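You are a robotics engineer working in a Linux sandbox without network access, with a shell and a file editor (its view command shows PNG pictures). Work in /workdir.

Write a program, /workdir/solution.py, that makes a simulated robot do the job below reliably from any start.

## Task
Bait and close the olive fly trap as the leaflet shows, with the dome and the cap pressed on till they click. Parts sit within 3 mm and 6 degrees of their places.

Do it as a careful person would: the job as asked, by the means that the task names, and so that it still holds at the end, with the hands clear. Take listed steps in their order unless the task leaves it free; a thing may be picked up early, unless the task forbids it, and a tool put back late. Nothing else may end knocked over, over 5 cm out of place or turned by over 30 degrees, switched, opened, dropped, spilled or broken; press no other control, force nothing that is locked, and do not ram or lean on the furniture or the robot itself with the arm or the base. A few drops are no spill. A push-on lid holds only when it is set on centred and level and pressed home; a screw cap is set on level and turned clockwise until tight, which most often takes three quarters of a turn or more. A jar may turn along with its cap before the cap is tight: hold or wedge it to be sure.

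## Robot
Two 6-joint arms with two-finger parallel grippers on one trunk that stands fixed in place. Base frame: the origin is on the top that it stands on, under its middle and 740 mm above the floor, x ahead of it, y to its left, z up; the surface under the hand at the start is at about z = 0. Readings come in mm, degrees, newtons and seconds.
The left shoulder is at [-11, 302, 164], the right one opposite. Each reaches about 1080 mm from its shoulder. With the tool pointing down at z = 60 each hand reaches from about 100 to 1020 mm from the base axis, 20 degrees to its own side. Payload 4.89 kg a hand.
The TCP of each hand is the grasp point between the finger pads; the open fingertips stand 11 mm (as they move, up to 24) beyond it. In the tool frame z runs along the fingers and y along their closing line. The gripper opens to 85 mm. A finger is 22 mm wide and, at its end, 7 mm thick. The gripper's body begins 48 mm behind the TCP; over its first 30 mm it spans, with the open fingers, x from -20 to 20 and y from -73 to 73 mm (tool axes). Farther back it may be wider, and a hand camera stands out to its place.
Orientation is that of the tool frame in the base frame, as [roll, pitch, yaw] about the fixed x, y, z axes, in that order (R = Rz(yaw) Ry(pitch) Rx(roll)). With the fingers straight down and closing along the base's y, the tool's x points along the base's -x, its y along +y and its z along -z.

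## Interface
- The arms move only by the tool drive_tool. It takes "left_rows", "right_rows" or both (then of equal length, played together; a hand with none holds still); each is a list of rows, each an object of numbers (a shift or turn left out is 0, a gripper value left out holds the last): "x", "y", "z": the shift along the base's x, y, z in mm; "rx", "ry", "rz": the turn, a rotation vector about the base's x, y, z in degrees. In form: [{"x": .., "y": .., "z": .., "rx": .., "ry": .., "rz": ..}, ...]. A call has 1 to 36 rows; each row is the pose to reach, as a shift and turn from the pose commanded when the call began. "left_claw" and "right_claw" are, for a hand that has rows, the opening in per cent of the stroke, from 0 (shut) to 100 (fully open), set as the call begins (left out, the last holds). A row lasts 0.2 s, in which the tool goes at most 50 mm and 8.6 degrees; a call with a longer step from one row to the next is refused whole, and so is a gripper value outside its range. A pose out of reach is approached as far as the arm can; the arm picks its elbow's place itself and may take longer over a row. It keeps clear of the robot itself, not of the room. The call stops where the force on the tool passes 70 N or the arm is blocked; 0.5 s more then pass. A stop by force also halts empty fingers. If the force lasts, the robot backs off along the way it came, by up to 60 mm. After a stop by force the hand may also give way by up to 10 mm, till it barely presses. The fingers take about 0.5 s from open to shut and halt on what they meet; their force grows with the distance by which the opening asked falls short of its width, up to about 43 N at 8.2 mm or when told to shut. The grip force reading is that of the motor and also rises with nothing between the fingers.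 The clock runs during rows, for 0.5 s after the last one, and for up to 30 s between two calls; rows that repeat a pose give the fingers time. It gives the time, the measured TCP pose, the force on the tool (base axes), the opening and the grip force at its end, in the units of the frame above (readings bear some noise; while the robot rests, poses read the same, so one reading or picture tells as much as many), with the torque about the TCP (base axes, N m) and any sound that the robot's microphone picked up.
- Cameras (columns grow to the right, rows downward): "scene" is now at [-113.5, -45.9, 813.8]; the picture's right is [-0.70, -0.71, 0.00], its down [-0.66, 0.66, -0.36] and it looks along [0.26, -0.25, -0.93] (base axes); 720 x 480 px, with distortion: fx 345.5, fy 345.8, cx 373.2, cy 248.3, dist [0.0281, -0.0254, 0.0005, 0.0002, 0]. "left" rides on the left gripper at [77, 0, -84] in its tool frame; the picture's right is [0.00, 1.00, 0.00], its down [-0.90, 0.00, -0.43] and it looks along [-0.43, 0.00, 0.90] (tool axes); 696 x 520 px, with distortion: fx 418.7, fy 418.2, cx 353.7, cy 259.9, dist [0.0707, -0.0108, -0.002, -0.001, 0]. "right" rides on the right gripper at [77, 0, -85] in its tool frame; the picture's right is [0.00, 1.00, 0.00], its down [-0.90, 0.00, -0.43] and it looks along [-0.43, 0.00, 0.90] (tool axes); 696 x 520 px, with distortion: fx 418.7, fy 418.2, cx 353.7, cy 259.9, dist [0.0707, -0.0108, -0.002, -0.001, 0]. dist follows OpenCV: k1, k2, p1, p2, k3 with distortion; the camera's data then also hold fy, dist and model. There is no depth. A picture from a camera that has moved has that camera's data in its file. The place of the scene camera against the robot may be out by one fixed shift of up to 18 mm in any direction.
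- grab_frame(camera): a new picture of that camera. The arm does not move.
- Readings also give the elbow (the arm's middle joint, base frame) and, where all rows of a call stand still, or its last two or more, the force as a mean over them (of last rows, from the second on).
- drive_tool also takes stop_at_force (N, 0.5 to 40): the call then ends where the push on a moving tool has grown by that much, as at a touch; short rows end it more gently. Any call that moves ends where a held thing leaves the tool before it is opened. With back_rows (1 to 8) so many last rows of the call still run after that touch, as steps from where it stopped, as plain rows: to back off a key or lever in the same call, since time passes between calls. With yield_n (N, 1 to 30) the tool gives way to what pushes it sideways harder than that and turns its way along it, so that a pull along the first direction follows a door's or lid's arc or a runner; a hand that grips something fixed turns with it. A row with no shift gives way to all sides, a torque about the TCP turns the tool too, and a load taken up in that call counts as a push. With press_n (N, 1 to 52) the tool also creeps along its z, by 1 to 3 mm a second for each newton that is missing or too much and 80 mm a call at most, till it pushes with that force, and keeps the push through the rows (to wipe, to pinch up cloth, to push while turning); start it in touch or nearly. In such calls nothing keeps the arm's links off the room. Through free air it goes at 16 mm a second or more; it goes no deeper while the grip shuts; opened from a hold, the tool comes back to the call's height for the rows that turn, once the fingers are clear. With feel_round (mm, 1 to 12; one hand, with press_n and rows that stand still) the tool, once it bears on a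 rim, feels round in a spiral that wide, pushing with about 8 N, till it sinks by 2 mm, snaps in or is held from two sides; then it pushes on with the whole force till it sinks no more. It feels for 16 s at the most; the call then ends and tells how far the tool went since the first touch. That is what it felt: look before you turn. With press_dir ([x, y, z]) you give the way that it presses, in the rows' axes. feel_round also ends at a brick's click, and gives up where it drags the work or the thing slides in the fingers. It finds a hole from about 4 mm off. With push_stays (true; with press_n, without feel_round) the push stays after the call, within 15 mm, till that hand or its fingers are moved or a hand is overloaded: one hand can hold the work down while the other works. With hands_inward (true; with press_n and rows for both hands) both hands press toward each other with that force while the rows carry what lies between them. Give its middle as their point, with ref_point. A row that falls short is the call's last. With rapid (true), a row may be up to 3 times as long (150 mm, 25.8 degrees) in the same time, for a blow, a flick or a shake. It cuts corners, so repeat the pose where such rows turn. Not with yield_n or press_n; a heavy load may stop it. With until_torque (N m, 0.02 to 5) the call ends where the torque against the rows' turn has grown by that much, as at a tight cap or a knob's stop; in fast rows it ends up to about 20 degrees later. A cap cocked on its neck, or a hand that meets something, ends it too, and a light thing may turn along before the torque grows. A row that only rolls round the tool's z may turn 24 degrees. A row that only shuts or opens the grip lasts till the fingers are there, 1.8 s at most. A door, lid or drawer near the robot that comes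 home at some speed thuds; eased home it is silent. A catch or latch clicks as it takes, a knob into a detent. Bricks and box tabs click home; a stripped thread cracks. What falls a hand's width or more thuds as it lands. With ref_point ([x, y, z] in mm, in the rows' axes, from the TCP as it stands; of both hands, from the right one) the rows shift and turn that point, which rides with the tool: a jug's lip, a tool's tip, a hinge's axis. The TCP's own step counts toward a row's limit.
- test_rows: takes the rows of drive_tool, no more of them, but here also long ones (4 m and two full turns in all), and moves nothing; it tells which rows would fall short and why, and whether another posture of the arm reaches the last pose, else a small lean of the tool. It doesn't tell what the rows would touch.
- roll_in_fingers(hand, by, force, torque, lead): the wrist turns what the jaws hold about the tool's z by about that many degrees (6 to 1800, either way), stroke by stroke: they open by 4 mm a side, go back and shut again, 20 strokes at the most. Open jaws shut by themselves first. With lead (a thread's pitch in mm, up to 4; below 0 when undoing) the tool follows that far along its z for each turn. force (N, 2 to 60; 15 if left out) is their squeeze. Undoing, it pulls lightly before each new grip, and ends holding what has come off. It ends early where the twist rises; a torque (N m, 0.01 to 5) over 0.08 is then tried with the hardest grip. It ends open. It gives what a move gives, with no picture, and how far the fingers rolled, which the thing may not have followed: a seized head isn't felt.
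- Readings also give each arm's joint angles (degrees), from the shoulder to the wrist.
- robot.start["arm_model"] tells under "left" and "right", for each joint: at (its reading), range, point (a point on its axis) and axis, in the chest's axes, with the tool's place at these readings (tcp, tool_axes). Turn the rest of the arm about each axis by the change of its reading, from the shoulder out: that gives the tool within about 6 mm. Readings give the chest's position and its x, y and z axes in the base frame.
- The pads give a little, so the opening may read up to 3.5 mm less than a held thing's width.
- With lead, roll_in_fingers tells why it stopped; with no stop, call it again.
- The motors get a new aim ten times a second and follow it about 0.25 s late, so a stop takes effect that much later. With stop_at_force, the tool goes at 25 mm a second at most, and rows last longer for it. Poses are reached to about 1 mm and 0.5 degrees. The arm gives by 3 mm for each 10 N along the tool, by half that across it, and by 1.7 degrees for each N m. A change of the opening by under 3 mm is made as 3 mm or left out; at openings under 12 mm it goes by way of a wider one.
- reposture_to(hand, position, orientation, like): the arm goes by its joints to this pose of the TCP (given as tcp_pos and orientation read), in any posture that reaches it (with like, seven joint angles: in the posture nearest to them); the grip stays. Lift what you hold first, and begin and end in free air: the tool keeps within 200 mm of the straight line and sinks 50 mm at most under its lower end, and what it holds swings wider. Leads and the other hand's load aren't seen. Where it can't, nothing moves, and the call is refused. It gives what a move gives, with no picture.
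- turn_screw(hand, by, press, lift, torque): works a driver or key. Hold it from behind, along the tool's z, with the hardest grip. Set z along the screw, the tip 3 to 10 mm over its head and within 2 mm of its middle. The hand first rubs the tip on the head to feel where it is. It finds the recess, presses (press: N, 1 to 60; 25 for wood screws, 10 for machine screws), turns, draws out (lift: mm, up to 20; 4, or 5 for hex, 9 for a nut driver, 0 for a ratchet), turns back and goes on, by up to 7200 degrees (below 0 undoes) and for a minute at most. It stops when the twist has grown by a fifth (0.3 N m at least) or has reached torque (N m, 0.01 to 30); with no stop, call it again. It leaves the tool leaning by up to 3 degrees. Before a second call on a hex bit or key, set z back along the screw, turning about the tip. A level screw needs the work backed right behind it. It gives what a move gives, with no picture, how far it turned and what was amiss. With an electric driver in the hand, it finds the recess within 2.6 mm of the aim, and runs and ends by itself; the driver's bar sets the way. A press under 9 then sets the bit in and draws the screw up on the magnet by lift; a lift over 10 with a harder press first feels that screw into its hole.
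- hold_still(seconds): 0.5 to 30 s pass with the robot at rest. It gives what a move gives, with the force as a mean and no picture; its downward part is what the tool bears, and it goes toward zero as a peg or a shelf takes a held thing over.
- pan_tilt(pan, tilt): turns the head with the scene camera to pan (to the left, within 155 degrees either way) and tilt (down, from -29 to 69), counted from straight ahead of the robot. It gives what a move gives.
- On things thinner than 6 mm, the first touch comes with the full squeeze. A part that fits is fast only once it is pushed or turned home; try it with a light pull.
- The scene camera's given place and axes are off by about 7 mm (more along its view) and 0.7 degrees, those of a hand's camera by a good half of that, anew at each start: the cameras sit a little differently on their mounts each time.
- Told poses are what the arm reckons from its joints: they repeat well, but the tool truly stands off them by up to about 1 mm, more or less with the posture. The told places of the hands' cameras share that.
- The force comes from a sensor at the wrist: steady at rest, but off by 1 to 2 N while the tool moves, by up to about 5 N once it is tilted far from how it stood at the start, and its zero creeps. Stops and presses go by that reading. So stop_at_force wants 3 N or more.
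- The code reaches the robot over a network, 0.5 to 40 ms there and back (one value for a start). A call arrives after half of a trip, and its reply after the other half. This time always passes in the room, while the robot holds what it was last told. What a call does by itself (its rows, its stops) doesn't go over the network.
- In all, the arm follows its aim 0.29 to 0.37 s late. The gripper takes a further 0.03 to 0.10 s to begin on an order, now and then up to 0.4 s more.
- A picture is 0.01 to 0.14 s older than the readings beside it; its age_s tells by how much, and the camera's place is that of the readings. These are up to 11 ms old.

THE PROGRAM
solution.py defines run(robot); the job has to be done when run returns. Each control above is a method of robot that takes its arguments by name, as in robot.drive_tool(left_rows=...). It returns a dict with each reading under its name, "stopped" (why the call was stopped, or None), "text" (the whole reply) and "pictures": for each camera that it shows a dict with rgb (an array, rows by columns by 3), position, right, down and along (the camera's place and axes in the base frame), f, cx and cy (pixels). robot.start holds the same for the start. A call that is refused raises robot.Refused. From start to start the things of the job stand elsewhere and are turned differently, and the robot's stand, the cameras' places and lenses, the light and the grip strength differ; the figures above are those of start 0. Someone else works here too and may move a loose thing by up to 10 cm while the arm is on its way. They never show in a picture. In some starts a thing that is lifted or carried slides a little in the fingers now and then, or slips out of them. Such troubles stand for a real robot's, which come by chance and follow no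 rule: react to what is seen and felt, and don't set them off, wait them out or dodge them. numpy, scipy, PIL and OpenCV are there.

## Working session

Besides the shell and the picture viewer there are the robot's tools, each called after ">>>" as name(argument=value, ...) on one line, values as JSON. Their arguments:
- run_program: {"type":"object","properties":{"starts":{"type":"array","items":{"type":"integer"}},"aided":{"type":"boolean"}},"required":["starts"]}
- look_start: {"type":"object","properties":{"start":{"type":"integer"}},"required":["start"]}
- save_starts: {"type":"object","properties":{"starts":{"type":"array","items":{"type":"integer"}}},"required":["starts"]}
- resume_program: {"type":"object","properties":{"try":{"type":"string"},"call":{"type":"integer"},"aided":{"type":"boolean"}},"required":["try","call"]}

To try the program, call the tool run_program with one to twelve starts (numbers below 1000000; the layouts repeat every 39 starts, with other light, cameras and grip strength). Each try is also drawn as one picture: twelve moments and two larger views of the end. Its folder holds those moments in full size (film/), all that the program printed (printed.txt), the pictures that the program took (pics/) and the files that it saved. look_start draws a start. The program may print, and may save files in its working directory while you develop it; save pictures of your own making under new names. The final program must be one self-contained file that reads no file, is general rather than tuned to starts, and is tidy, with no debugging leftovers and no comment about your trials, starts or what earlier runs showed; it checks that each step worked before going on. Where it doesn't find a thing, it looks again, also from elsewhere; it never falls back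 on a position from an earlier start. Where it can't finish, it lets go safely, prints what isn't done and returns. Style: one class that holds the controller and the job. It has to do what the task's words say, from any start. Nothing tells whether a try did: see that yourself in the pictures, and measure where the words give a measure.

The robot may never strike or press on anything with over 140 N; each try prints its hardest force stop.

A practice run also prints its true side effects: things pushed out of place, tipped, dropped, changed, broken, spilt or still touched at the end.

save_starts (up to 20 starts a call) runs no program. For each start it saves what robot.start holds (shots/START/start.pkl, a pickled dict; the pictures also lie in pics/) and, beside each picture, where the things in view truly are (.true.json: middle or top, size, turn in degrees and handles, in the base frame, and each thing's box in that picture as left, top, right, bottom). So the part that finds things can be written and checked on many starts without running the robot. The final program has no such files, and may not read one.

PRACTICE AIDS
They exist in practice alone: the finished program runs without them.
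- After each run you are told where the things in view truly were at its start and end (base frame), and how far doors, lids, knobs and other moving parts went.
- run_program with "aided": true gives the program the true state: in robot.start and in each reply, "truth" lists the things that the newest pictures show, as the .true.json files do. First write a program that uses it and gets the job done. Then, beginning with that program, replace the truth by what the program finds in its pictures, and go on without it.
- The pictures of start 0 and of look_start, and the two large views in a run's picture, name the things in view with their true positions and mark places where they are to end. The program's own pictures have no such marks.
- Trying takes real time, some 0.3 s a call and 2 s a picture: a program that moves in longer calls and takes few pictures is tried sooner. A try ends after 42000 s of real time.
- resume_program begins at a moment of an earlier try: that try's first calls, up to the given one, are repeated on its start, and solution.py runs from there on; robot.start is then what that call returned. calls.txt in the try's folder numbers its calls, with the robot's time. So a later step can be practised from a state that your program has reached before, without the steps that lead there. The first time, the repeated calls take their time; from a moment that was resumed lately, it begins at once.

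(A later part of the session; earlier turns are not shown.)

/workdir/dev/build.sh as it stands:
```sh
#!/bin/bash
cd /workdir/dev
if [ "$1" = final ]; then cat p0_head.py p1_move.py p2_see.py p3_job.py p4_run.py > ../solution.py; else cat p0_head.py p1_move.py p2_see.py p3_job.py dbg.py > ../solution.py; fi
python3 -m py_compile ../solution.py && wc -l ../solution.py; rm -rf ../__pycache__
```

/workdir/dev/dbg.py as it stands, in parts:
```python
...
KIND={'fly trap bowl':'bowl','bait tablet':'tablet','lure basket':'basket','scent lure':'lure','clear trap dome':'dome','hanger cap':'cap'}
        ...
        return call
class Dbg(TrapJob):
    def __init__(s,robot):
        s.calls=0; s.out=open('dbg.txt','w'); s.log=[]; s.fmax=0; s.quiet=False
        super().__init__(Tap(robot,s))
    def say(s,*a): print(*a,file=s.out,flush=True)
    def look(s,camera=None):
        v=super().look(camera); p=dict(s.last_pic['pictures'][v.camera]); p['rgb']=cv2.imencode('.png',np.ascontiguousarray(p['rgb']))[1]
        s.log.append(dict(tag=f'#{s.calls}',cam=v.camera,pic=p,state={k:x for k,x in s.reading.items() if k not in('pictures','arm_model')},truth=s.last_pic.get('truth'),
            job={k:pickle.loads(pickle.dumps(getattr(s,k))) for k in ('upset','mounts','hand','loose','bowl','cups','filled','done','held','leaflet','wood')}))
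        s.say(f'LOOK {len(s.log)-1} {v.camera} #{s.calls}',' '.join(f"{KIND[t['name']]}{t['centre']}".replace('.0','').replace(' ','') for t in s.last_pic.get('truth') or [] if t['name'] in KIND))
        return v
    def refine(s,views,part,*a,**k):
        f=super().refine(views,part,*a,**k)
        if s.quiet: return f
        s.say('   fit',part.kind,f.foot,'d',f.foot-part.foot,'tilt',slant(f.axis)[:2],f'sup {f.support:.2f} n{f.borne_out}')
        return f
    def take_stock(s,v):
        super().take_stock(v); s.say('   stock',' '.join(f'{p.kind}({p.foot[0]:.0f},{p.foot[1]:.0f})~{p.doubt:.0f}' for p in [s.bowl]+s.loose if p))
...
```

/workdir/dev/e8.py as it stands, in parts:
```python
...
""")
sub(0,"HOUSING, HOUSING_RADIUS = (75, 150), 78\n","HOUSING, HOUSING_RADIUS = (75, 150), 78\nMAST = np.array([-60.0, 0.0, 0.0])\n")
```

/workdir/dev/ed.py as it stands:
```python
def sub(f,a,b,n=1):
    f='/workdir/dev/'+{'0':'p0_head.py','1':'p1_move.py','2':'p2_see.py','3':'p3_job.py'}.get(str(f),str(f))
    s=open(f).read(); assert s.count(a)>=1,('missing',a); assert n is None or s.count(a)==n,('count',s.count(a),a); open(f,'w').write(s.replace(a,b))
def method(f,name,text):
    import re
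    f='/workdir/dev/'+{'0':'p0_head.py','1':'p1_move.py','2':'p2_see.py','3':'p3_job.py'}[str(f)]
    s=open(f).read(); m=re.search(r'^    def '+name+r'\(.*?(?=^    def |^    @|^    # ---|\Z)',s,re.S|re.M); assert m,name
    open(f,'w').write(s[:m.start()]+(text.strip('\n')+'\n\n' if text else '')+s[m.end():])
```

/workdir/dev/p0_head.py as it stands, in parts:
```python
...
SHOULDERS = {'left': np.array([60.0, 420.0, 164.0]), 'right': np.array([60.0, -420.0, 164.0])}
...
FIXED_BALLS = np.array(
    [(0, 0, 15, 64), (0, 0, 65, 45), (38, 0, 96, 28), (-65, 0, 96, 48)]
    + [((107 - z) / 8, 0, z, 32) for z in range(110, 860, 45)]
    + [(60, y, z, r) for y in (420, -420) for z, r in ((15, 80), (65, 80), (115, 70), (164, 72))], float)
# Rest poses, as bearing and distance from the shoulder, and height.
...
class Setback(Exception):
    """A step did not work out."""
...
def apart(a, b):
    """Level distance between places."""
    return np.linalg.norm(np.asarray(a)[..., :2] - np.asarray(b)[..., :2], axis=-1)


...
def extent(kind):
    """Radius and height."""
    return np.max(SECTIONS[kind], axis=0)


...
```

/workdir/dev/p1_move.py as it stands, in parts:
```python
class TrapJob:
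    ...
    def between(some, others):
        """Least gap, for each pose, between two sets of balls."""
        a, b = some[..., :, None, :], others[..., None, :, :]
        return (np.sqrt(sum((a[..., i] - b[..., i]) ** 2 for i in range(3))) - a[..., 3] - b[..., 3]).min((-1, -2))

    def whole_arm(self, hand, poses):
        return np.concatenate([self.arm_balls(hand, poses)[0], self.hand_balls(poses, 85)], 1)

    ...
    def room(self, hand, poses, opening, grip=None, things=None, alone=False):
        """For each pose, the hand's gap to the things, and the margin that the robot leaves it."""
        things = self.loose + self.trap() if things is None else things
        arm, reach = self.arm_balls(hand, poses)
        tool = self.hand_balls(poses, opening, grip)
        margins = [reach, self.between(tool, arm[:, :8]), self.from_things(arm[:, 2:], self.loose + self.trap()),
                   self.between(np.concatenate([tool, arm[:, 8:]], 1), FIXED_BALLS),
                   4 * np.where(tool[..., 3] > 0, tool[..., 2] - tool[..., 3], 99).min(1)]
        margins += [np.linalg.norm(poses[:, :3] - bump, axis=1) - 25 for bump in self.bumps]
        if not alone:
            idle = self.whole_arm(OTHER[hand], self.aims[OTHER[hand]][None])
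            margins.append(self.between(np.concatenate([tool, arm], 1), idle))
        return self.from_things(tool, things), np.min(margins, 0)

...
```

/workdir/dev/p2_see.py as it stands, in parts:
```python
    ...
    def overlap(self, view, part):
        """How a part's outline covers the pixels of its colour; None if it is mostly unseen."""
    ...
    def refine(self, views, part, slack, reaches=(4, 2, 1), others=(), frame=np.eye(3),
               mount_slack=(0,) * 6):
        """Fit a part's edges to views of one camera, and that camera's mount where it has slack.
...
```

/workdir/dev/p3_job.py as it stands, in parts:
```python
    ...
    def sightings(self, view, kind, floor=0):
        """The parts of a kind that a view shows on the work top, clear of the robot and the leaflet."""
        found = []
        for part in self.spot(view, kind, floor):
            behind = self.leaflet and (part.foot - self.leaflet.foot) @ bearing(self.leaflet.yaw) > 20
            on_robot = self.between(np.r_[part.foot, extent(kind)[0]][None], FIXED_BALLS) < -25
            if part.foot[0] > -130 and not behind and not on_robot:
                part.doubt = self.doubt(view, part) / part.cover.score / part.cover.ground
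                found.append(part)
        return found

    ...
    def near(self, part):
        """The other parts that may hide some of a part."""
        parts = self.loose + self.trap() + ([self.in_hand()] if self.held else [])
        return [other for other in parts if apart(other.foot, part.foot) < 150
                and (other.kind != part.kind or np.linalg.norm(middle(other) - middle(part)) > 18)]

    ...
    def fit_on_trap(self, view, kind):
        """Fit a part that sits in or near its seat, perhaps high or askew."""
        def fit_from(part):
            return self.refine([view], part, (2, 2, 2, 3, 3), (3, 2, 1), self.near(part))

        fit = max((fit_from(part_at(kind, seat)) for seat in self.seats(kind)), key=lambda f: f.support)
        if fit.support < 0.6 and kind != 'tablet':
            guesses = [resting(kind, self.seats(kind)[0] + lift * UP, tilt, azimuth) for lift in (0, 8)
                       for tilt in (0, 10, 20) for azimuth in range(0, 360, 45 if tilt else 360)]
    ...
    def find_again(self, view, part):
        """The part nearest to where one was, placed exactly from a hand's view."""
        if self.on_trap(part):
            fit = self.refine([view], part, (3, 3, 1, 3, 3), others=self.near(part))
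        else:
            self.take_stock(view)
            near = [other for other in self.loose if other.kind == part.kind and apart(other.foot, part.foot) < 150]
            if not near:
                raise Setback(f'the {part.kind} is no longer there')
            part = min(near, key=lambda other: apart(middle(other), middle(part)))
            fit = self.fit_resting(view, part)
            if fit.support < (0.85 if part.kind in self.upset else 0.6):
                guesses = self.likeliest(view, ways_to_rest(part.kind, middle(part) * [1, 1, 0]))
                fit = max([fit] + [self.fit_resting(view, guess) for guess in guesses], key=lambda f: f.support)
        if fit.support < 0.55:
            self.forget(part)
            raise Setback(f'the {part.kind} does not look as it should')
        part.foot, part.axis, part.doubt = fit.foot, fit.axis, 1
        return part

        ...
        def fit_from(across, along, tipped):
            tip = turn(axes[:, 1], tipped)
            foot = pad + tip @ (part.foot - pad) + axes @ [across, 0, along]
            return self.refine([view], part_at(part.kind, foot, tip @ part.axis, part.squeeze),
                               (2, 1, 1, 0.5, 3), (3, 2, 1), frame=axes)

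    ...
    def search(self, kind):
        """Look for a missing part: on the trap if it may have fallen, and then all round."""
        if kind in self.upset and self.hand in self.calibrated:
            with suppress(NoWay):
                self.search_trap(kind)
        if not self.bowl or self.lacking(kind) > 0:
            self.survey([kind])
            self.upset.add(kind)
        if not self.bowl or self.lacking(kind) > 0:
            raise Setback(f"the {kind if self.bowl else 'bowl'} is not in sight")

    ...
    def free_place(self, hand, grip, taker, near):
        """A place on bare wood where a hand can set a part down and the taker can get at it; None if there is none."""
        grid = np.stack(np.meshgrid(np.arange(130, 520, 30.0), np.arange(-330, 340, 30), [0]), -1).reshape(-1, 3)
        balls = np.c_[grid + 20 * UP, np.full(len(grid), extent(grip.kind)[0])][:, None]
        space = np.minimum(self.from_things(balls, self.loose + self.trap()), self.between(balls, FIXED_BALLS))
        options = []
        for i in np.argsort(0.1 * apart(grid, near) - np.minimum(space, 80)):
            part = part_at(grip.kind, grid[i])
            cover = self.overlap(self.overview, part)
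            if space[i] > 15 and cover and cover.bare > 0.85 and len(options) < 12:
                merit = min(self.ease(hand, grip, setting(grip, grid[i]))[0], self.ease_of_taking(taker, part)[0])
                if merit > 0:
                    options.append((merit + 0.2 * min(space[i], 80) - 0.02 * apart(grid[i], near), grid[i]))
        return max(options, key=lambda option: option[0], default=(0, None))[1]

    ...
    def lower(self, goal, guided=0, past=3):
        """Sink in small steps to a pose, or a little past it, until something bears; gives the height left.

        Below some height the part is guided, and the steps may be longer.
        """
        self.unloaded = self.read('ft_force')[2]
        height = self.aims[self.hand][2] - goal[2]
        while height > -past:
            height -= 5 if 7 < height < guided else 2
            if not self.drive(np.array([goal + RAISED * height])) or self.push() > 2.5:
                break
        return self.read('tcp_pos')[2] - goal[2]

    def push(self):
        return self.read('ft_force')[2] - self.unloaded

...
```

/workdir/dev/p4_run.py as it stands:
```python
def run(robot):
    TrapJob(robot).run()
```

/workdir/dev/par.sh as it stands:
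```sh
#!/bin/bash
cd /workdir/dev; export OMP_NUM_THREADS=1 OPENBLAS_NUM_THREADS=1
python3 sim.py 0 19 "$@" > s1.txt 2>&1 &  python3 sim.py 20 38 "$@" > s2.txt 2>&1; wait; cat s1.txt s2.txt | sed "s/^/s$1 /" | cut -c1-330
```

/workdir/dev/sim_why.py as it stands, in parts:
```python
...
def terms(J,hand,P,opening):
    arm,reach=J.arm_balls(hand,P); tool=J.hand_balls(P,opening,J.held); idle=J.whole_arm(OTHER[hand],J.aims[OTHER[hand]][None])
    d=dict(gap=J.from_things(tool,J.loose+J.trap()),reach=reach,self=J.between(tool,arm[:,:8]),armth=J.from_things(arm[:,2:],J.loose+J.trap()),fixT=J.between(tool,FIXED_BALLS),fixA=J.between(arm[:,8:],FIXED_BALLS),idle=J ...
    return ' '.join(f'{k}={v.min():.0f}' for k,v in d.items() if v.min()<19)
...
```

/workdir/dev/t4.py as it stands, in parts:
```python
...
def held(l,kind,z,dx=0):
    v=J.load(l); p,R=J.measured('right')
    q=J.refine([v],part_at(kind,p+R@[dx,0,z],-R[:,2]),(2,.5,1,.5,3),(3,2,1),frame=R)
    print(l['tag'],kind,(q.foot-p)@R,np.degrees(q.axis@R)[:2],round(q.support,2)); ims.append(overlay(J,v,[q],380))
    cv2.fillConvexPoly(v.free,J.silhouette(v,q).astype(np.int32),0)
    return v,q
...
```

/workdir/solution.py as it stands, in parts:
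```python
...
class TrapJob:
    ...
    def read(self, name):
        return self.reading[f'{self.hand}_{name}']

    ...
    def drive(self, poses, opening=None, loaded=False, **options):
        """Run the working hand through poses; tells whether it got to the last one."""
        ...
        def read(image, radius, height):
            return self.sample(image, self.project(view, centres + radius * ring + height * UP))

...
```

```bash
cd /workdir/dev; cat > e9.py <<'EOF'
from ed import *
sub(0,"MAST = np.array([-60.0, 0.0, 0.0])\n","MAST = np.array([-60.0, 0.0, 0.0])\nPLINTH_RADIUS, PLINTH_HEIGHT = 98, 75\n")
sub(0,"for z, r in ((15, 80), (65, 80), (115, 70), (164, 72))], float)","for z, r in ((100, 70), (164, 72))], float)")
sub(1,'''    def whole_arm(self, hand, poses):
''','''    def from_robot(self, balls):
        """Least gap, for each pose, to the robot's fixed parts."""
        plinths = [np.maximum(apart(balls, shoulder) - PLINTH_RADIUS, balls[..., 2] - PLINTH_HEIGHT)
                   for shoulder in SHOULDERS.values()]
        return np.minimum(self.between(balls, FIXED_BALLS), (np.min(plinths, 0) - balls[..., 3]).min(-1))

    def whole_arm(self, hand, poses):
''')
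sub(1,"self.between(np.concatenate([tool, arm[:, 8:]], 1), FIXED_BALLS)","self.from_robot(np.concatenate([tool, arm[:, 8:]], 1))")
sub(3,"self.between(np.r_[part.foot, extent(kind)[0]][None], FIXED_BALLS) < -25","self.from_robot(np.r_[part.foot, extent(kind)[0]][None]) < -35")
sub(3,"self.between(balls, FIXED_BALLS))","self.from_robot(balls))")
sub(3,'''        def fit_from(part):
            return self.refine([view], part, (2, 2, 2, 3, 3), (3, 2, 1), self.near(part))
''','''        def fit_from(part):
            fit = self.refine([view], part, (2, 2, 2, 3, 3), (3, 2, 1), self.near(part))
            cover = self.overlap(view, fit)
            fit.support *= bool(cover and cover.score > 0.08)
            return fit
''')
sub(3,"if kind in self.upset and self.hand in self.calibrated:","if self.hand in self.calibrated:")
sub(3,'''"""Look for a missing part: on the trap if it may have fallen, and then all round."""''','''"""Look for a missing part on the trap, and then all round."""''')
sub(3,"""        if fit.support < 0.55:
            raise Setback('the trap is not to be seen where it was')
""","""        if fit.support < (0.4 if apart(fit.foot, mark.foot) < 2 else 0.55):
            raise Setback('the trap is not to be seen where it was')
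""")
EOF
python3 e9.py; sed -i 's/fixT=J.between(tool,FIXED_BALLS)/fixT=J.from_robot(tool)/' sim_why.py; ./build.sh; ./par.sh 0; grep -E "PICK|BRING|SET_DOWN|!! adv" ../runs/022_start21/dbg.txt | head -12; grep -A25 "SEAT left #238" ../runs/022_start27/dbg.txt | cut -c1-150 | head -5
```

```text
1468 ../solution.py
s0 1 OK  Rt Rt Lt Lc15>0 Ld Lb Ll Lc rows 796 m10  1s []
s0 2 OK  Rt Rt Rt Rd Rb Rl Rc15>0 Lc rows 734 m6  1s []
s0 13 OK  Rt Rt Lt Rc0>0 Ld Lb Ll Lc rows 903 m5  1s []
s0 19 OK  Rt Rt Rt-30>0 Lt Rd Rb Rl Rc rows 812 m1  2s []
s0 20 OK  Lt Lt Lt Ld15>0 Lc15>0 Ld Lb Ll Lc rows 850 m7  2s []
s0 24 OK  Lt Lt Lt Rd0>0 Ld Lb Ll Lc rows 1052 m4  2s []
s0 25 OK  Rt Lt Rt0>0 Lt Rl0>0 Ld Lb Ll Lc rows 1030 m2  2s []
s0 27 OK  Lt Lt Lt Rb0>0 Rc15>0 Ld Lb Ll Lc rows 957 m3  2s []
s0 32 OK  Rt Rt Lt Rc0>0 Ld Lb Ll Lc rows 865 m6  2s []
s0 38 OK  Rt Lt Lt Ll-15>0 Rc15>0 Ld Lb Ll Lc rows 1023 m6  2s []
PICK right tablet tablet #43
PICK left tablet tablet #91
PICK left tablet tablet #124
 !! advance there is no clear way for the arm
BRING left tablet left #171
PICK left tablet tablet #171
SET_DOWN left left #185
PICK left tablet tablet #198
PICK right dome dome #232
PICK right basket basket #270
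 !! advance the trap is not to be seen where it was
 !! advance the basket is not in sight
```

```bash
cd /workdir/dev; awk '/did not go home/{n++} n>=2' ../runs/022_start27/dbg.txt | grep -vE "^   stock|^LOOK" | awk '/SEAT left/{f=1} f' | head -24 | cut -c1-150; grep -E "^  #.* r n" ../runs/022_start27/dbg.txt | tail -2 | cut -c1-150; grep "^LOOK" ../runs/022_start27/dbg.txt | grep -E "#(228|234|236)" | cut -c1-220
```

```text
SEAT left #261
  #263 t335.2 l n12 [76.4, -238.4, 172.6] [179.8, -0.1, 150.1] F [0.1, 0.5, 0.2] o 43.5 54.9  
FIT_HELD left  #264
   held True dome [ -0.3   0.2 109.2] [0.2 0.1] mid [  76.8 -238.3  111. ]
   fit bowl [ 188.6 -303.7    0. ] d [-0.1 -0.2  0. ] tilt [0. 0.] sup 0.74 n90
  #266 t337.7 l n8 [188.7, -303.4, 172.7] [-179.9, 0.2, 150.0] F [-0.1, 0.7, -0.9] o 43.2 54.8  
  #267 t339.4 l n5 [188.6, -303.6, 158.5] [-179.9, 0.2, 150.0] F [0.3, 0.2, 0.2] o 43.2 55.2  
LOWER left   #267
  #268 t340.4 l n1 [188.5, -303.0, 156.4] [-179.9, 0.2, 150.1] F [0.4, 0.5, 0.2] o 43.2 54.7  
  #269 t341.4 l n1 [187.8, -302.9, 154.9] [-179.8, 0.2, 150.1] F [0.5, 0.5, 0.5] o 43.2 54.8  
  #270 t342.3 l n1 [187.5, -302.8, 152.3] [-179.7, 0.0, 150.1] F [0.3, 0.3, 0.1] o 43.2 54.2  
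  #271 t343.3 l n1 [189.0, -302.9, 150.0] [-179.6, -0.1, 150.1] F [-0.1, 0.3, -0.6] o 43.2 54.4  
  #272 t344.2 l n1 [188.2, -303.8, 148.0] [-179.6, -0.1, 150.1] F [0.5, 0.3, -0.3] o 43.2 55.5  
  #273 t345.1 l n1 [188.6, -303.5, 146.7] [-179.8, 0.3, 150.1] F [0.1, 0.7, -0.5] o 43.2 54.4  
  #274 t346.0 l n1 [188.3, -302.9, 144.5] [-179.8, 0.4, 150.1] F [0.2, 0.2, -0.1] o 43.2 54.9  
  #275 t347.0 l n1 [188.3, -303.2, 144.0] [-179.7, 0.5, 150.1] F [0.0, 0.7, 3.8] o 43.2 54.3  
   -> lower 0.796652466784991 push 3.6
PRESS left #275
  #276 t347.9 l n1 [188.1, -303.3, 143.9] [-179.8, 0.5, 150.1] F [-0.6, 1.9, 6.5] o 43.2 55.4  
  #277 t348.8 l n1 [188.0, -303.4, 143.9] [-179.8, 0.6, 150.1] F [-1.2, 3.1, 10.7] o 43.2 54.7  
  #278 t349.8 l n1 [188.0, -303.5, 143.8] [-179.8, 0.5, 150.1] F [-1.1, 3.8, 12.7] o 43.2 55.1  
  #279 t350.7 l n1 [188.0, -303.6, 143.8] [-179.8, 0.5, 150.1] F [-1.3, 4.6, 16.6] o 43.2 55.2  
  #280 t351.6 l n1 [188.0, -303.6, 143.8] [-179.8, 0.5, 150.1] F [-1.7, 5.2, 18.6] o 43.2 55.0  
  #281 t352.5 l n1 [188.0, -303.7, 143.7] [-179.8, 0.5, 150.1] F [-1.7, 5.5, 22.5] o 43.2 54.7  
  #214 t271.9 r n20 [9.7, -864.2, 378.4] [179.7, 0.2, 76.6] F [0.9, 0.6, 0.4] o 57.9 0.1  
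  #215 t275.4 r n14 [-316.7, -683.5, 449.7] [-179.7, 0.0, 18.0] F [0.3, 0.4, 0.4] o 57.9 0.0  
LOOK 49 left #228 bowl[190,-302,22] tablet[228,-280,15] tablet[152,-281,15] tablet[191,-347,15] basket[159,-31,19] lure[199,-139,22] dome[78,-237,112] cap[370,-330,29]
LOOK 50 left #236 bowl[190,-302,22] tablet[228,-280,15] tablet[152,-281,15] tablet[191,-347,15] basket[159,-31,19] lure[199,-139,22] dome[185,-302,239] cap[370,-330,29]
```

```bash
cd /workdir/dev; python3 - <<'EOF'
from ed import *
sub(3,"or self.push() > 2.5:","or self.push() > (2.5 if height < 3 else 4.5):")
EOF
./build.sh
```

```text
1468 ../solution.py
```

>>> run_program(starts=[19,26,28,29,30,31,32,33,35,36,37,38], aided=true)

```text
start 19: the program ran to its end; ended at 352 s after 312 calls; force stops 0; side effects: none; picture: runs/024_start19/film.png
truly, at the start (base frame, mm): fly trap bowl middle [234.0, -225.0, 22.0], turned 117.0 degrees; bait tablet middle [397.0, -154.0, 11.0], turned -17.0 degrees; bait tablet middle [358.0, -327.0, 11.0], turned 18.0 degrees; lure basket middle [91.0, -95.0, 19.0], turned 98.0 degrees; scent lure middle [370.0, -104.0, 22.0], turned 118.0 degrees; clear trap dome middle [415.0, -519.0, 48.0], turned -149.0 degrees; hanger cap middle [539.0, -314.0, 29.0], turned -107.0 degrees; leaflet middle [502.0, 66.0, 133.0], turned -49.0 degrees
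truly, at the end (base frame, mm): fly trap bowl middle [235.0, -226.0, 22.0], turned 117.0 degrees; bait tablet middle [198.0, -201.0, 15.0], turned 39.0 degrees; bait tablet middle [274.0, -206.0, 15.0], turned -61.0 degrees; bait tablet middle [233.0, -269.0, 15.0], turned -93.0 degrees; clear trap dome middle [235.0, -226.0, 82.0], turned 162.0 degrees; hanger cap middle [235.0, -226.0, 147.0], turned -126.0 degrees
The trap is baited and closed.
calls 312 pics 59 real 386 fmax 31

start 26: the program ran to its end; ended at 304 s after 275 calls; force stops 0; side effects: none; picture: runs/024_start26/film.png
truly, at the start (base frame, mm): fly trap bowl middle [242.0, -204.0, 22.0], turned 34.0 degrees; bait tablet middle [288.0, -95.0, 11.0], turned 129.0 degrees; bait tablet middle [153.0, -108.0, 11.0], turned 68.0 degrees; lure basket middle [397.0, -151.0, 19.0], turned 79.0 degrees; scent lure middle [134.0, -54.0, 22.0], turned 66.0 degrees; clear trap dome middle [485.0, -370.0, 48.0], turned -107.0 degrees; hanger cap middle [386.0, -267.0, 29.0], turned 117.0 degrees; leaflet middle [473.0, 63.0, 133.0], turned -52.0 degrees; taped carton of refills middle [806.0, -269.0, 55.0], turned -50.0 degrees
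truly, at the end (base frame, mm): fly trap bowl middle [242.0, -203.0, 22.0], turned 33.0 degrees; bait tablet middle [262.0, -164.0, 15.0], turned 88.0 degrees; bait tablet middle [198.0, -206.0, 15.0], turned 104.0 degrees; bait tablet middle [267.0, -241.0, 15.0], turned -64.0 degrees; scent lure middle [243.0, -203.0, 125.0], turned 68.0 degrees; clear trap dome middle [242.0, -203.0, 82.0], turned -158.0 degrees; hanger cap middle [242.0, -203.0, 147.0], turned 157.0 degrees
The trap is baited and closed.
calls 275 pics 49 real 333 fmax 33

start 28: the program ran to its end; ended at 291 s after 267 calls; force stops 0; side effects: none; picture: runs/024_start28/film.png
truly, at the start (base frame, mm): fly trap bowl middle [193.0, -283.0, 22.0], turned 40.0 degrees; bait tablet middle [61.0, -237.0, 11.0], turned 141.0 degrees; bait tablet middle [289.0, -144.0, 11.0], turned 148.0 degrees; bait tablet middle [174.0, 16.0, 11.0], turned 143.0 degrees; lure basket middle [335.0, -225.0, 19.0], turned -93.0 degrees; scent lure middle [184.0, -74.0, 22.0], turned -10.0 degrees; clear trap dome middle [397.0, -359.0, 48.0], turned -169.0 degrees; hanger cap middle [523.0, -281.0, 29.0], turned -57.0 degrees; leaflet middle [503.0, 11.0, 133.0], turned -56.0 degrees; taped carton of refills middle [806.0, -269.0, 55.0], turned -50.0 degrees
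truly, at the end (base frame, mm): fly trap bowl middle [192.0, -284.0, 22.0], turned 40.0 degrees; bait tablet middle [149.0, -293.0, 15.0], turned -71.0 degrees; bait tablet middle [221.0, -318.0, 15.0], turned 129.0 degrees; bait tablet middle [207.0, -243.0, 15.0], turned -117.0 degrees; lure basket middle [192.0, -284.0, 118.0], turned -113.0 degrees; clear trap dome middle [192.0, -284.0, 82.0], turned -172.0 degrees; hanger cap middle [192.0, -284.0, 147.0], turned -21.0 degrees
The trap is baited and closed.
calls 267 pics 44 real 330 fmax 31

start 29: the program ran to its end; ended at 297 s after 273 calls; force stops 0; side effects: none; picture: runs/024_start29/film.png
truly, at the start (base frame, mm): fly trap bowl middle [260.0, -180.0, 22.0], turned 138.0 degrees; bait tablet middle [408.0, -272.0, 11.0], turned 139.0 degrees; bait tablet middle [279.0, 4.0, 11.0], turned 14.0 degrees; bait tablet middle [156.0, -140.0, 11.0], turned 43.0 degrees; lure basket middle [412.0, -156.0, 19.0], turned -39.0 degrees; scent lure middle [372.0, -118.0, 22.0], turned -28.0 degrees; clear trap dome middle [354.0, -393.0, 48.0], turned -134.0 degrees; hanger cap middle [605.0, -454.0, 29.0], turned 57.0 degrees; leaflet middle [492.0, 7.0, 133.0], turned -44.0 degrees; taped carton of refills middle [806.0, -269.0, 55.0], turned -50.0 degrees
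truly, at the end (base frame, mm): fly trap bowl middle [262.0, -180.0, 22.0], turned 138.0 degrees; bait tablet middle [275.0, -222.0, 15.0], turned 34.0 degrees; bait tablet middle [291.0, -147.0, 15.0], turned -43.0 degrees; bait tablet middle [218.0, -171.0, 15.0], turned -132.0 degrees; lure basket middle [262.0, -180.0, 118.0], turned -52.0 degrees; scent lure middle [262.0, -179.0, 125.0], turned -27.0 degrees; clear trap dome middle [262.0, -180.0, 82.0], turned -146.0 degrees; hanger cap middle [262.0, -180.0, 147.0], turned 14.0 degrees
Setback: the tablet slipped out of the fingers.
The trap is baited and closed.
calls 273 pics 49 real 335 fmax 26

start 30: the program ran to its end; ended at 320 s after 281 calls; force stops 0; side effects: none; picture: runs/024_start30/film.png
truly, at the start (base frame, mm): fly trap bowl middle [356.0, -160.0, 22.0], turned -106.0 degrees; bait tablet middle [186.0, -37.0, 11.0], turned -163.0 degrees; bait tablet middle [164.0, -322.0, 11.0], turned -119.0 degrees; bait tablet middle [235.0, 26.0, 11.0], turned -138.0 degrees; lure basket middle [225.0, -247.0, 19.0], turned -93.0 degrees; scent lure middle [85.0, -258.0, 22.0], turned -21.0 degrees; clear trap dome middle [281.0, -362.0, 48.0], turned -100.0 degrees; hanger cap middle [408.0, -453.0, 29.0], turned 108.0 degrees; leaflet middle [632.0, -230.0, 133.0], turned -89.0 degrees; coil of garden wire middle [630.0, 200.0, 10.0], turned -90.0 degrees
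truly, at the end (base frame, mm): fly trap bowl middle [356.0, -161.0, 22.0], turned -106.0 degrees; bait tablet middle [387.0, -131.0, 15.0], turned -176.0 degrees; bait tablet middle [314.0, -149.0, 15.0], turned -165.0 degrees; bait tablet middle [367.0, -203.0, 15.0], turned 102.0 degrees; lure basket middle [356.0, -161.0, 118.0], turned -94.0 degrees; scent lure middle [356.0, -162.0, 125.0], turned -7.0 degrees; clear trap dome middle [356.0, -161.0, 82.0], turned -101.0 degrees; hanger cap middle [356.0, -161.0, 147.0], turned -167.0 degrees; leaflet middle [632.0, -230.0, 133.0], turned -89.0 degrees
The trap is baited and closed.
calls 281 pics 49 real 346 fmax 32

start 31: the program ran to its end; ended at 328 s after 294 calls; force stops 0; side effects: none; picture: runs/024_start31/film.png
truly, at the start (base frame, mm): fly trap bowl middle [291.0, -245.0, 22.0], turned -134.0 degrees; bait tablet middle [40.0, -196.0, 11.0], turned 72.0 degrees; bait tablet middle [156.0, 14.0, 11.0], turned 98.0 degrees; bait tablet middle [188.0, -295.0, 11.0], turned -160.0 degrees; lure basket middle [381.0, -153.0, 19.0], turned 134.0 degrees; clear trap dome middle [487.0, -341.0, 48.0], turned 137.0 degrees; hanger cap middle [340.0, -403.0, 29.0], turned -58.0 degrees; leaflet middle [559.0, 0.0, 133.0], turned -46.0 degrees; taped carton of refills middle [806.0, -269.0, 55.0], turned -50.0 degrees
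truly, at the end (base frame, mm): fly trap bowl middle [291.0, -246.0, 22.0], turned -134.0 degrees; bait tablet middle [280.0, -289.0, 15.0], turned -62.0 degrees; bait tablet middle [259.0, -215.0, 15.0], turned 114.0 degrees; bait tablet middle [333.0, -234.0, 15.0], turned -144.0 degrees; lure basket middle [291.0, -246.0, 118.0], turned 132.0 degrees; clear trap dome middle [291.0, -246.0, 82.0], turned 153.0 degrees; hanger cap middle [291.0, -246.0, 147.0], turned -78.0 degrees
Setback: there is no clear way for the arm.
The trap is baited and closed.
calls 294 pics 53 real 354 fmax 26

start 32: the program ran to its end; ended at 353 s after 310 calls; force stops 0; side effects: none; picture: runs/024_start32/film.png
truly, at the start (base frame, mm): fly trap bowl middle [204.0, -210.0, 22.0], turned -65.0 degrees; bait tablet middle [297.0, 33.0, 11.0], turned -29.0 degrees; bait tablet middle [346.0, -25.0, 11.0], turned 146.0 degrees; bait tablet middle [178.0, 75.0, 11.0], turned -173.0 degrees; lure basket middle [378.0, -181.0, 19.0], turned -170.0 degrees; scent lure middle [319.0, -68.0, 22.0], turned -119.0 degrees; clear trap dome middle [267.0, -397.0, 48.0], turned -177.0 degrees; hanger cap middle [368.0, -563.0, 29.0], turned 13.0 degrees; taped carton of refills middle [630.0, -610.0, 55.0], turned -95.0 degrees; leaflet middle [625.0, -151.0, 133.0], turned -90.0 degrees
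truly, at the end (base frame, mm): fly trap bowl middle [204.0, -212.0, 22.0], turned -65.0 degrees; bait tablet middle [165.0, -232.0, 15.0], turned 84.0 degrees; bait tablet middle [208.0, -169.0, 15.0], turned -145.0 degrees; lure basket middle [205.0, -213.0, 118.0], turned -172.0 degrees; clear trap dome middle [204.0, -212.0, 82.0], turned -168.0 degrees; hanger cap middle [204.0, -212.0, 147.0], turned -2.0 degrees
The trap is baited and closed.
calls 310 pics 53 real 380 fmax 35

start 33: the program ran to its end; ended at 362 s after 301 calls; force stops 0; side effects: none; picture: runs/024_start33/film.png
truly, at the start (base frame, mm): fly trap bowl middle [262.0, -235.0, 22.0], turned -39.0 degrees; bait tablet middle [347.0, -47.0, 11.0], turned 172.0 degrees; bait tablet middle [143.0, -196.0, 11.0], turned -150.0 degrees; bait tablet middle [22.0, -210.0, 11.0], turned -83.0 degrees; lure basket middle [189.0, -104.0, 19.0], turned 93.0 degrees; scent lure middle [348.0, -354.0, 22.0], turned -34.0 degrees; clear trap dome middle [317.0, -491.0, 48.0], turned -17.0 degrees; hanger cap middle [443.0, -207.0, 29.0], turned -22.0 degrees; leaflet middle [512.0, 16.0, 133.0], turned -36.0 degrees; taped carton of refills middle [806.0, -269.0, 55.0], turned -50.0 degrees
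truly, at the end (base frame, mm): fly trap bowl middle [264.0, -236.0, 22.0], turned -40.0 degrees; bait tablet middle [307.0, -243.0, 15.0], turned 162.0 degrees; bait tablet middle [235.0, -270.0, 15.0], turned 80.0 degrees; bait tablet middle [250.0, -194.0, 15.0], turned -93.0 degrees; lure basket middle [265.0, -236.0, 118.0], turned 97.0 degrees; clear trap dome middle [264.0, -236.0, 82.0], turned -13.0 degrees; hanger cap middle [264.0, -236.0, 147.0], turned 20.0 degrees
Setback: the dome slipped out of the fingers.
The trap is baited and closed.
calls 301 pics 55 real 422 fmax 30

start 35: the program ran to its end; ended at 303 s after 277 calls; force stops 0; side effects: none; picture: runs/024_start35/film.png
truly, at the start (base frame, mm): fly trap bowl middle [222.0, -215.0, 22.0], turned -151.0 degrees; bait tablet middle [280.0, -75.0, 11.0], turned 43.0 degrees; bait tablet middle [354.0, -62.0, 11.0], turned -135.0 degrees; bait tablet middle [239.0, 48.0, 11.0], turned 2.0 degrees; lure basket middle [134.0, -105.0, 19.0], turned 44.0 degrees; scent lure middle [152.0, 24.0, 22.0], turned 138.0 degrees; clear trap dome middle [507.0, -394.0, 48.0], turned -158.0 degrees; hanger cap middle [409.0, -223.0, 29.0], turned -145.0 degrees; leaflet middle [477.0, 28.0, 133.0], turned -42.0 degrees
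truly, at the end (base frame, mm): fly trap bowl middle [221.0, -214.0, 22.0], turned -151.0 degrees; bait tablet middle [200.0, -175.0, 15.0], turned 56.0 degrees; bait tablet middle [265.0, -214.0, 15.0], turned 119.0 degrees; bait tablet middle [198.0, -252.0, 15.0], turned -135.0 degrees; clear trap dome middle [221.0, -214.0, 82.0], turned 157.0 degrees; hanger cap middle [221.0, -214.0, 147.0], turned -148.0 degrees
The trap is baited and closed.
calls 277 pics 49 real 333 fmax 27

start 36: the program ran to its end; ended at 310 s after 275 calls; force stops 0; side effects: none; picture: runs/024_start36/film.png
truly, at the start (base frame, mm): fly trap bowl middle [295.0, -243.0, 22.0], turned -140.0 degrees; bait tablet middle [210.0, -6.0, 11.0], turned -38.0 degrees; bait tablet middle [129.0, -166.0, 11.0], turned 135.0 degrees; bait tablet middle [82.0, -116.0, 11.0], turned 111.0 degrees; lure basket middle [406.0, -66.0, 19.0], turned 101.0 degrees; clear trap dome middle [426.0, -356.0, 48.0], turned 52.0 degrees; leaflet middle [496.0, 88.0, 133.0], turned -45.0 degrees; taped carton of refills middle [806.0, -269.0, 55.0], turned -50.0 degrees
truly, at the end (base frame, mm): fly trap bowl middle [296.0, -244.0, 22.0], turned -140.0 degrees; bait tablet middle [339.0, -237.0, 15.0], turned -21.0 degrees; bait tablet middle [281.0, -286.0, 15.0], turned -94.0 degrees; bait tablet middle [268.0, -211.0, 15.0], turned -147.0 degrees; lure basket middle [296.0, -245.0, 118.0], turned 111.0 degrees; scent lure middle [297.0, -245.0, 125.0], turned -63.0 degrees; clear trap dome middle [296.0, -244.0, 82.0], turned 61.0 degrees; hanger cap middle [296.0, -244.0, 147.0], turned 102.0 degrees
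The trap is baited and closed.
calls 275 pics 49 real 360 fmax 27

start 37: the program ran to its end; ended at 283 s after 263 calls; force stops 0; side effects: none; picture: runs/024_start37/film.png
truly, at the start (base frame, mm): fly trap bowl middle [140.0, 43.0, 22.0], turned -5.0 degrees; bait tablet middle [232.0, 175.0, 11.0], turned -68.0 degrees; bait tablet middle [100.0, 154.0, 11.0], turned 5.0 degrees; bait tablet middle [365.0, 170.0, 11.0], turned -55.0 degrees; lure basket middle [311.0, 235.0, 19.0], turned -113.0 degrees; scent lure middle [316.0, -85.0, 22.0], turned -147.0 degrees; clear trap dome middle [466.0, -110.0, 48.0], turned -15.0 degrees; hanger cap middle [325.0, -333.0, 29.0], turned 43.0 degrees; leaflet middle [664.0, 37.0, 133.0], turned -91.0 degrees; coil of garden wire middle [630.0, 400.0, 10.0], turned -90.0 degrees
truly, at the end (base frame, mm): fly trap bowl middle [140.0, 43.0, 22.0], turned -4.0 degrees; bait tablet middle [136.0, -1.0, 15.0], turned 167.0 degrees; bait tablet middle [103.0, 68.0, 15.0], turned -120.0 degrees; bait tablet middle [179.0, 62.0, 15.0], turned 166.0 degrees; lure basket middle [139.0, 43.0, 118.0], turned -117.0 degrees; scent lure middle [140.0, 43.0, 125.0], turned -151.0 degrees; clear trap dome middle [140.0, 43.0, 82.0], turned 11.0 degrees; hanger cap middle [140.0, 43.0, 147.0], turned 56.0 degrees; taped carton of refills middle [630.0, -410.0, 55.0], turned -95.0 degrees
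The trap is baited and closed.
calls 263 pics 45 real 330 fmax 38

start 38: the program ran to its end; ended at 438 s after 364 calls; force stops 0; side effects: none; picture: runs/024_start38/film.png
truly, at the start (base frame, mm): fly trap bowl middle [208.0, -245.0, 22.0], turned -12.0 degrees; bait tablet middle [234.0, -401.0, 11.0], turned -127.0 degrees; bait tablet middle [316.0, -22.0, 11.0], turned -98.0 degrees; bait tablet middle [140.0, -116.0, 11.0], turned 39.0 degrees; lure basket middle [137.0, -38.0, 19.0], turned 140.0 degrees; scent lure middle [317.0, -449.0, 22.0], turned -169.0 degrees; clear trap dome middle [406.0, -283.0, 48.0], turned 179.0 degrees; hanger cap middle [254.0, -519.0, 29.0], turned 175.0 degrees; leaflet middle [657.0, -205.0, 133.0], turned -88.0 degrees
truly, at the end (base frame, mm): fly trap bowl middle [208.0, -245.0, 22.0], turned -11.0 degrees; bait tablet middle [175.0, -216.0, 15.0], turned 41.0 degrees; bait tablet middle [200.0, -289.0, 15.0], turned -140.0 degrees; bait tablet middle [251.0, -231.0, 15.0], turned 12.0 degrees; lure basket middle [208.0, -245.0, 118.0], turned 140.0 degrees; clear trap dome middle [208.0, -245.0, 82.0], turned -177.0 degrees; hanger cap middle [208.0, -245.0, 147.0], turned 165.0 degrees
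The trap is baited and closed.
calls 364 pics 67 real 458 fmax 20
```

```bash
cd /workdir/dev; cp ../solution.py good_024_dbg.py; python3 - <<'EOF'
s=open('dbg.py').read()
s=s.replace("class Dbg(TrapJob):\n","""INJECT=[]
class Dbg(TrapJob):
    def follow(s,poses,opening=None):
        if s.held and s.held.sound and len(poses)>4 and s.inject and s.inject[0][0]==s.held.kind and s.aims[s.hand][2]<150:
            kind,where=s.inject.pop(0); k=min(int(s.rng.integers(3,7)),len(poses)-2) if where=='early' else max(len(poses)-int(s.rng.integers(1,5)),2)
            s.drive(poses[:k]); w=s.held.width; s.held=None
            s.drive(poses[k:k+3],w+20); s.say('INJECTED DROP',kind,where,k,len(poses)); s.upset.add(kind); raise Setback(f'INJECTED {kind} {where}')
        super().follow(poses,opening)
""").replace("s.quiet=False\n        super()","s.quiet=False; s.inject=list(INJECT); s.rng=np.random.default_rng()\n        super()")
s=s.replace("""f"{KIND[t['name']]}{t['centre']}".replace""","""f"{KIND[t['name']]}{t['centre']}".replace""")
open('dbg.py','w').write(s)
EOF
cat > inj.sh <<'EOF'
#!/bin/bash
# inj.sh "[('tablet','early'),...]"
cd /workdir/dev; ./build.sh; sed -i "s/^INJECT=.*/INJECT=$1/" ../solution.py; grep ^INJECT ../solution.py
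EOF
chmod +x inj.sh; ./inj.sh "[(k,'early') for k in ('tablet','dome','basket','lure','cap')]"
```

```text
1475 ../solution.py
INJECT=[(k,'early') for k in ('tablet','dome','basket','lure','cap')]
```

>>> run_program(starts=[0,17,26,29,30,35], aided=true)

```text
start 0: the program ran to its end; ended at 495 s after 413 calls; force stops 0; side effects: none; picture: runs/025_start0/film.png
truly, at the start (base frame, mm): fly trap bowl middle [334.0, -50.0, 22.0], turned 142.0 degrees; bait tablet middle [253.0, -178.0, 11.0], turned 36.0 degrees; bait tablet middle [143.0, -243.0, 11.0], turned 36.0 degrees; lure basket middle [182.0, 41.0, 19.0], turned 4.0 degrees; scent lure middle [409.0, -154.0, 22.0], turned -167.0 degrees; clear trap dome middle [278.0, -382.0, 48.0], turned 21.0 degrees; hanger cap middle [320.0, -224.0, 29.0], turned -138.0 degrees; taped carton of refills middle [806.0, -269.0, 55.0], turned -50.0 degrees; leaflet middle [488.0, 72.0, 133.0], turned -45.0 degrees
truly, at the end (base frame, mm): fly trap bowl middle [335.0, -51.0, 22.0], turned 142.0 degrees; bait tablet middle [362.0, -16.0, 15.0], turned 14.0 degrees; bait tablet middle [352.0, -92.0, 15.0], turned -17.0 degrees; bait tablet middle [291.0, -45.0, 15.0], turned 88.0 degrees; lure basket middle [335.0, -51.0, 118.0], turned 24.0 degrees; clear trap dome middle [335.0, -51.0, 82.0], turned 34.0 degrees; hanger cap middle [335.0, -51.0, 147.0], turned -75.0 degrees
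Setback: INJECTED tablet early.
Setback: the tablet does not sit right.
Setback: INJECTED dome early.
Setback: INJECTED basket early.
Setback: INJECTED lure early.
Setback: INJECTED cap early.
The trap is baited and closed.
calls 413 pics 81 real 540 fmax 37

start 17: the program ran to its end; ended at 236 s after 188 calls; force stops 0; side effects: none; picture: runs/025_start17/film.png
truly, at the start (base frame, mm): fly trap bowl middle [193.0, 193.0, 22.0], turned -169.0 degrees; bait tablet middle [265.0, 381.0, 11.0], turned 33.0 degrees; bait tablet middle [351.0, 308.0, 11.0], turned -99.0 degrees; bait tablet middle [393.0, 376.0, 11.0], turned 157.0 degrees; lure basket middle [292.0, 482.0, 19.0], turned 163.0 degrees; clear trap dome middle [291.0, -50.0, 48.0], turned 178.0 degrees; hanger cap middle [375.0, 240.0, 29.0], turned 29.0 degrees; leaflet middle [606.0, 254.0, 133.0], turned -78.0 degrees; taped carton of refills middle [630.0, -210.0, 55.0], turned -95.0 degrees; coil of garden wire middle [630.0, 600.0, 10.0], turned -90.0 degrees
truly, at the end (base frame, mm): fly trap bowl middle [116.0, 251.0, 22.0], turned -169.0 degrees; bait tablet middle [265.0, 381.0, 11.0], turned 33.0 degrees; bait tablet middle [351.0, 308.0, 11.0], turned -99.0 degrees; bait tablet middle [393.0, 376.0, 11.0], turned 157.0 degrees; lure basket middle [292.0, 482.0, 19.0], turned 163.0 degrees; scent lure middle [190.0, 315.0, 22.0], turned -139.0 degrees; clear trap dome middle [291.0, -50.0, 48.0], turned 178.0 degrees; hanger cap middle [375.0, 240.0, 29.0], turned 29.0 degrees; taped carton of refills middle [630.0, -210.0, 55.0], turned -95.0 degrees
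Setback: the views of the bowl do not agree.
Setback: there is no clear way for the arm.
Setback: there is no clear way for the arm.
Setback: there is no clear way for the arm.
Setback: there is no clear way for the arm.
Setback: there is no clear way for the arm.
Setback: there is no clear way for the arm.
Setback: there is no clear way for the arm.
Setback: there is no clear way for the arm.
Setback: there is no clear way for the arm.
Setback: there is no clear way for the arm.
Setback: there is no clear way for the arm.
Setback: there is no clear way for the arm.
Setback: there is no clear way for the arm.
Setback: there is no clear way for the arm.
Not done: tablet, tablet, tablet, dome, basket, lure, cap.
calls 188 pics 52 real 275 fmax 1

start 26: the program ran to its end; ended at 766 s after 606 calls; force stops 0; side effects: none; picture: runs/025_start26/film.png
truly, at the start (base frame, mm): fly trap bowl middle [242.0, -204.0, 22.0], turned 34.0 degrees; bait tablet middle [288.0, -95.0, 11.0], turned 129.0 degrees; bait tablet middle [153.0, -108.0, 11.0], turned 68.0 degrees; lure basket middle [397.0, -151.0, 19.0], turned 79.0 degrees; scent lure middle [134.0, -54.0, 22.0], turned 66.0 degrees; clear trap dome middle [485.0, -370.0, 48.0], turned -107.0 degrees; hanger cap middle [386.0, -267.0, 29.0], turned 117.0 degrees; leaflet middle [473.0, 63.0, 133.0], turned -52.0 degrees; taped carton of refills middle [806.0, -269.0, 55.0], turned -50.0 degrees
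truly, at the end (base frame, mm): fly trap bowl middle [243.0, -205.0, 22.0], turned 34.0 degrees; bait tablet middle [199.0, -207.0, 15.0], turned 116.0 degrees; bait tablet middle [267.0, -240.0, 15.0], turned -136.0 degrees; bait tablet middle [262.0, -165.0, 15.0], turned 57.0 degrees; lure basket middle [244.0, -205.0, 118.0], turned 109.0 degrees; clear trap dome middle [243.0, -205.0, 82.0], turned -123.0 degrees; hanger cap middle [243.0, -205.0, 147.0], turned -149.0 degrees
Setback: INJECTED tablet early.
Setback: the tablet does not rest as it seemed to.
Setback: INJECTED dome early.
Setback: the dome is not in sight.
Setback: the dome slipped out of the fingers.
Setback: INJECTED basket early.
Setback: INJECTED lure early.
Setback: INJECTED cap early.
Setback: there is no clear way for the arm.
Setback: the cap does not rest as it seemed to.
Setback: there is no clear way for the arm.
The trap is baited and closed.
calls 606 pics 134 real 867 fmax 31

start 29: the program ran to its end; ended at 675 s after 570 calls; force stops 0; side effects: none; picture: runs/025_start29/film.png
truly, at the start (base frame, mm): fly trap bowl middle [260.0, -180.0, 22.0], turned 138.0 degrees; bait tablet middle [408.0, -272.0, 11.0], turned 139.0 degrees; bait tablet middle [279.0, 4.0, 11.0], turned 14.0 degrees; bait tablet middle [156.0, -140.0, 11.0], turned 43.0 degrees; lure basket middle [412.0, -156.0, 19.0], turned -39.0 degrees; scent lure middle [372.0, -118.0, 22.0], turned -28.0 degrees; clear trap dome middle [354.0, -393.0, 48.0], turned -134.0 degrees; hanger cap middle [605.0, -454.0, 29.0], turned 57.0 degrees; leaflet middle [492.0, 7.0, 133.0], turned -44.0 degrees; taped carton of refills middle [806.0, -269.0, 55.0], turned -50.0 degrees
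truly, at the end (base frame, mm): fly trap bowl middle [262.0, -179.0, 22.0], turned 138.0 degrees; bait tablet middle [292.0, -146.0, 15.0], turned 127.0 degrees; bait tablet middle [219.0, -169.0, 15.0], turned 123.0 degrees; bait tablet middle [275.0, -221.0, 15.0], turned -30.0 degrees; lure basket middle [262.0, -179.0, 118.0], turned -8.0 degrees; scent lure middle [263.0, -179.0, 125.0], turned -87.0 degrees; clear trap dome middle [262.0, -179.0, 82.0], turned -142.0 degrees; hanger cap middle [585.0, -352.0, 23.0], turned -58.0 degrees; leaflet middle [492.0, 7.0, 133.0], turned -44.0 degrees; taped carton of refills middle [806.0, -269.0, 55.0], turned -50.0 degrees
Setback: INJECTED tablet early.
Setback: no hand can get at the tablet.
Setback: no hand can get at the tablet.
Setback: INJECTED dome early.
Setback: the dome slipped out of the fingers.
Setback: INJECTED basket early.
Setback: INJECTED lure early.
Setback: INJECTED cap early.
Setback: the cap does not rest as it seemed to.
Setback: the cap slipped out of the fingers.
Setback: the cap does not rest as it seemed to.
Setback: the cap slipped out of the fingers.
Setback: the cap does not rest as it seemed to.
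Setback: the arm was held up on its way.
Setback: the arm was held up on its way.
Not done: cap.
calls 570 pics 128 real 763 fmax 42

start 30: the program ran to its end; ended at 419 s after 335 calls; force stops 0; side effects: none; picture: runs/025_start30/film.png
truly, at the start (base frame, mm): fly trap bowl middle [356.0, -160.0, 22.0], turned -106.0 degrees; bait tablet middle [186.0, -37.0, 11.0], turned -163.0 degrees; bait tablet middle [164.0, -322.0, 11.0], turned -119.0 degrees; bait tablet middle [235.0, 26.0, 11.0], turned -138.0 degrees; lure basket middle [225.0, -247.0, 19.0], turned -93.0 degrees; scent lure middle [85.0, -258.0, 22.0], turned -21.0 degrees; clear trap dome middle [281.0, -362.0, 48.0], turned -100.0 degrees; hanger cap middle [408.0, -453.0, 29.0], turned 108.0 degrees; leaflet middle [632.0, -230.0, 133.0], turned -89.0 degrees; coil of garden wire middle [630.0, 200.0, 10.0], turned -90.0 degrees
truly, at the end (base frame, mm): fly trap bowl middle [356.0, -160.0, 22.0], turned -106.0 degrees; bait tablet middle [314.0, -147.0, 15.0], turned 26.0 degrees; bait tablet middle [367.0, -203.0, 15.0], turned -45.0 degrees; bait tablet middle [389.0, -129.0, 15.0], turned -139.0 degrees; lure basket middle [225.0, -247.0, 19.0], turned -93.0 degrees; scent lure middle [85.0, -258.0, 22.0], turned -21.0 degrees; clear trap dome middle [390.0, -249.0, 70.0], turned -106.0 degrees; hanger cap middle [408.0, -453.0, 29.0], turned 108.0 degrees
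Setback: INJECTED tablet early.
Setback: INJECTED dome early.
Setback: the dome does not look as it should.
Setback: the dome does not look as it should.
Setback: the dome does not look as it should.
Setback: the dome does not look as it should.
Setback: the dome does not look as it should.
Setback: the dome does not look as it should.
Setback: the dome does not look as it should.
Setback: the dome does not look as it should.
Setback: the dome does not look as it should.
Setback: the dome does not look as it should.
Setback: the dome does not look as it should.
Setback: the dome does not look as it should.
Setback: the dome does not look as it should.
Not done: dome, basket, lure, cap.
calls 335 pics 97 real 507 fmax 10

start 35: the program ran to its end; ended at 729 s after 600 calls; force stops 0; side effects: none; picture: runs/025_start35/film.png
truly, at the start (base frame, mm): fly trap bowl middle [222.0, -215.0, 22.0], turned -151.0 degrees; bait tablet middle [280.0, -75.0, 11.0], turned 43.0 degrees; bait tablet middle [354.0, -62.0, 11.0], turned -135.0 degrees; bait tablet middle [239.0, 48.0, 11.0], turned 2.0 degrees; lure basket middle [134.0, -105.0, 19.0], turned 44.0 degrees; scent lure middle [152.0, 24.0, 22.0], turned 138.0 degrees; clear trap dome middle [507.0, -394.0, 48.0], turned -158.0 degrees; hanger cap middle [409.0, -223.0, 29.0], turned -145.0 degrees; leaflet middle [477.0, 28.0, 133.0], turned -42.0 degrees
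truly, at the end (base frame, mm): fly trap bowl middle [221.0, -214.0, 22.0], turned -151.0 degrees; bait tablet middle [265.0, -214.0, 15.0], turned -60.0 degrees; bait tablet middle [200.0, -175.0, 15.0], turned -120.0 degrees; bait tablet middle [198.0, -251.0, 15.0], turned -123.0 degrees; lure basket middle [222.0, -214.0, 118.0], turned 21.0 degrees; scent lure middle [222.0, -214.0, 125.0], turned 140.0 degrees; clear trap dome middle [221.0, -214.0, 82.0], turned 166.0 degrees; hanger cap middle [313.0, -221.0, 23.0], turned -36.0 degrees
Setback: INJECTED tablet early.
Setback: INJECTED dome early.
Setback: INJECTED basket early.
Setback: the basket does not rest as it seemed to.
Setback: there is no clear way for the arm.
Setback: there is no clear way for the arm.
Setback: there is no clear way for the arm.
Setback: there is no clear way for the arm.
Setback: there is no clear way for the arm.
Setback: there is no clear way for the arm.
Setback: there is no clear way for the arm.
Setback: there is no clear way for the arm.
Setback: INJECTED lure early.
Setback: INJECTED cap early.
Setback: no hand can get at the cap.
Not done: cap.
calls 600 pics 133 real 801 fmax 22
```

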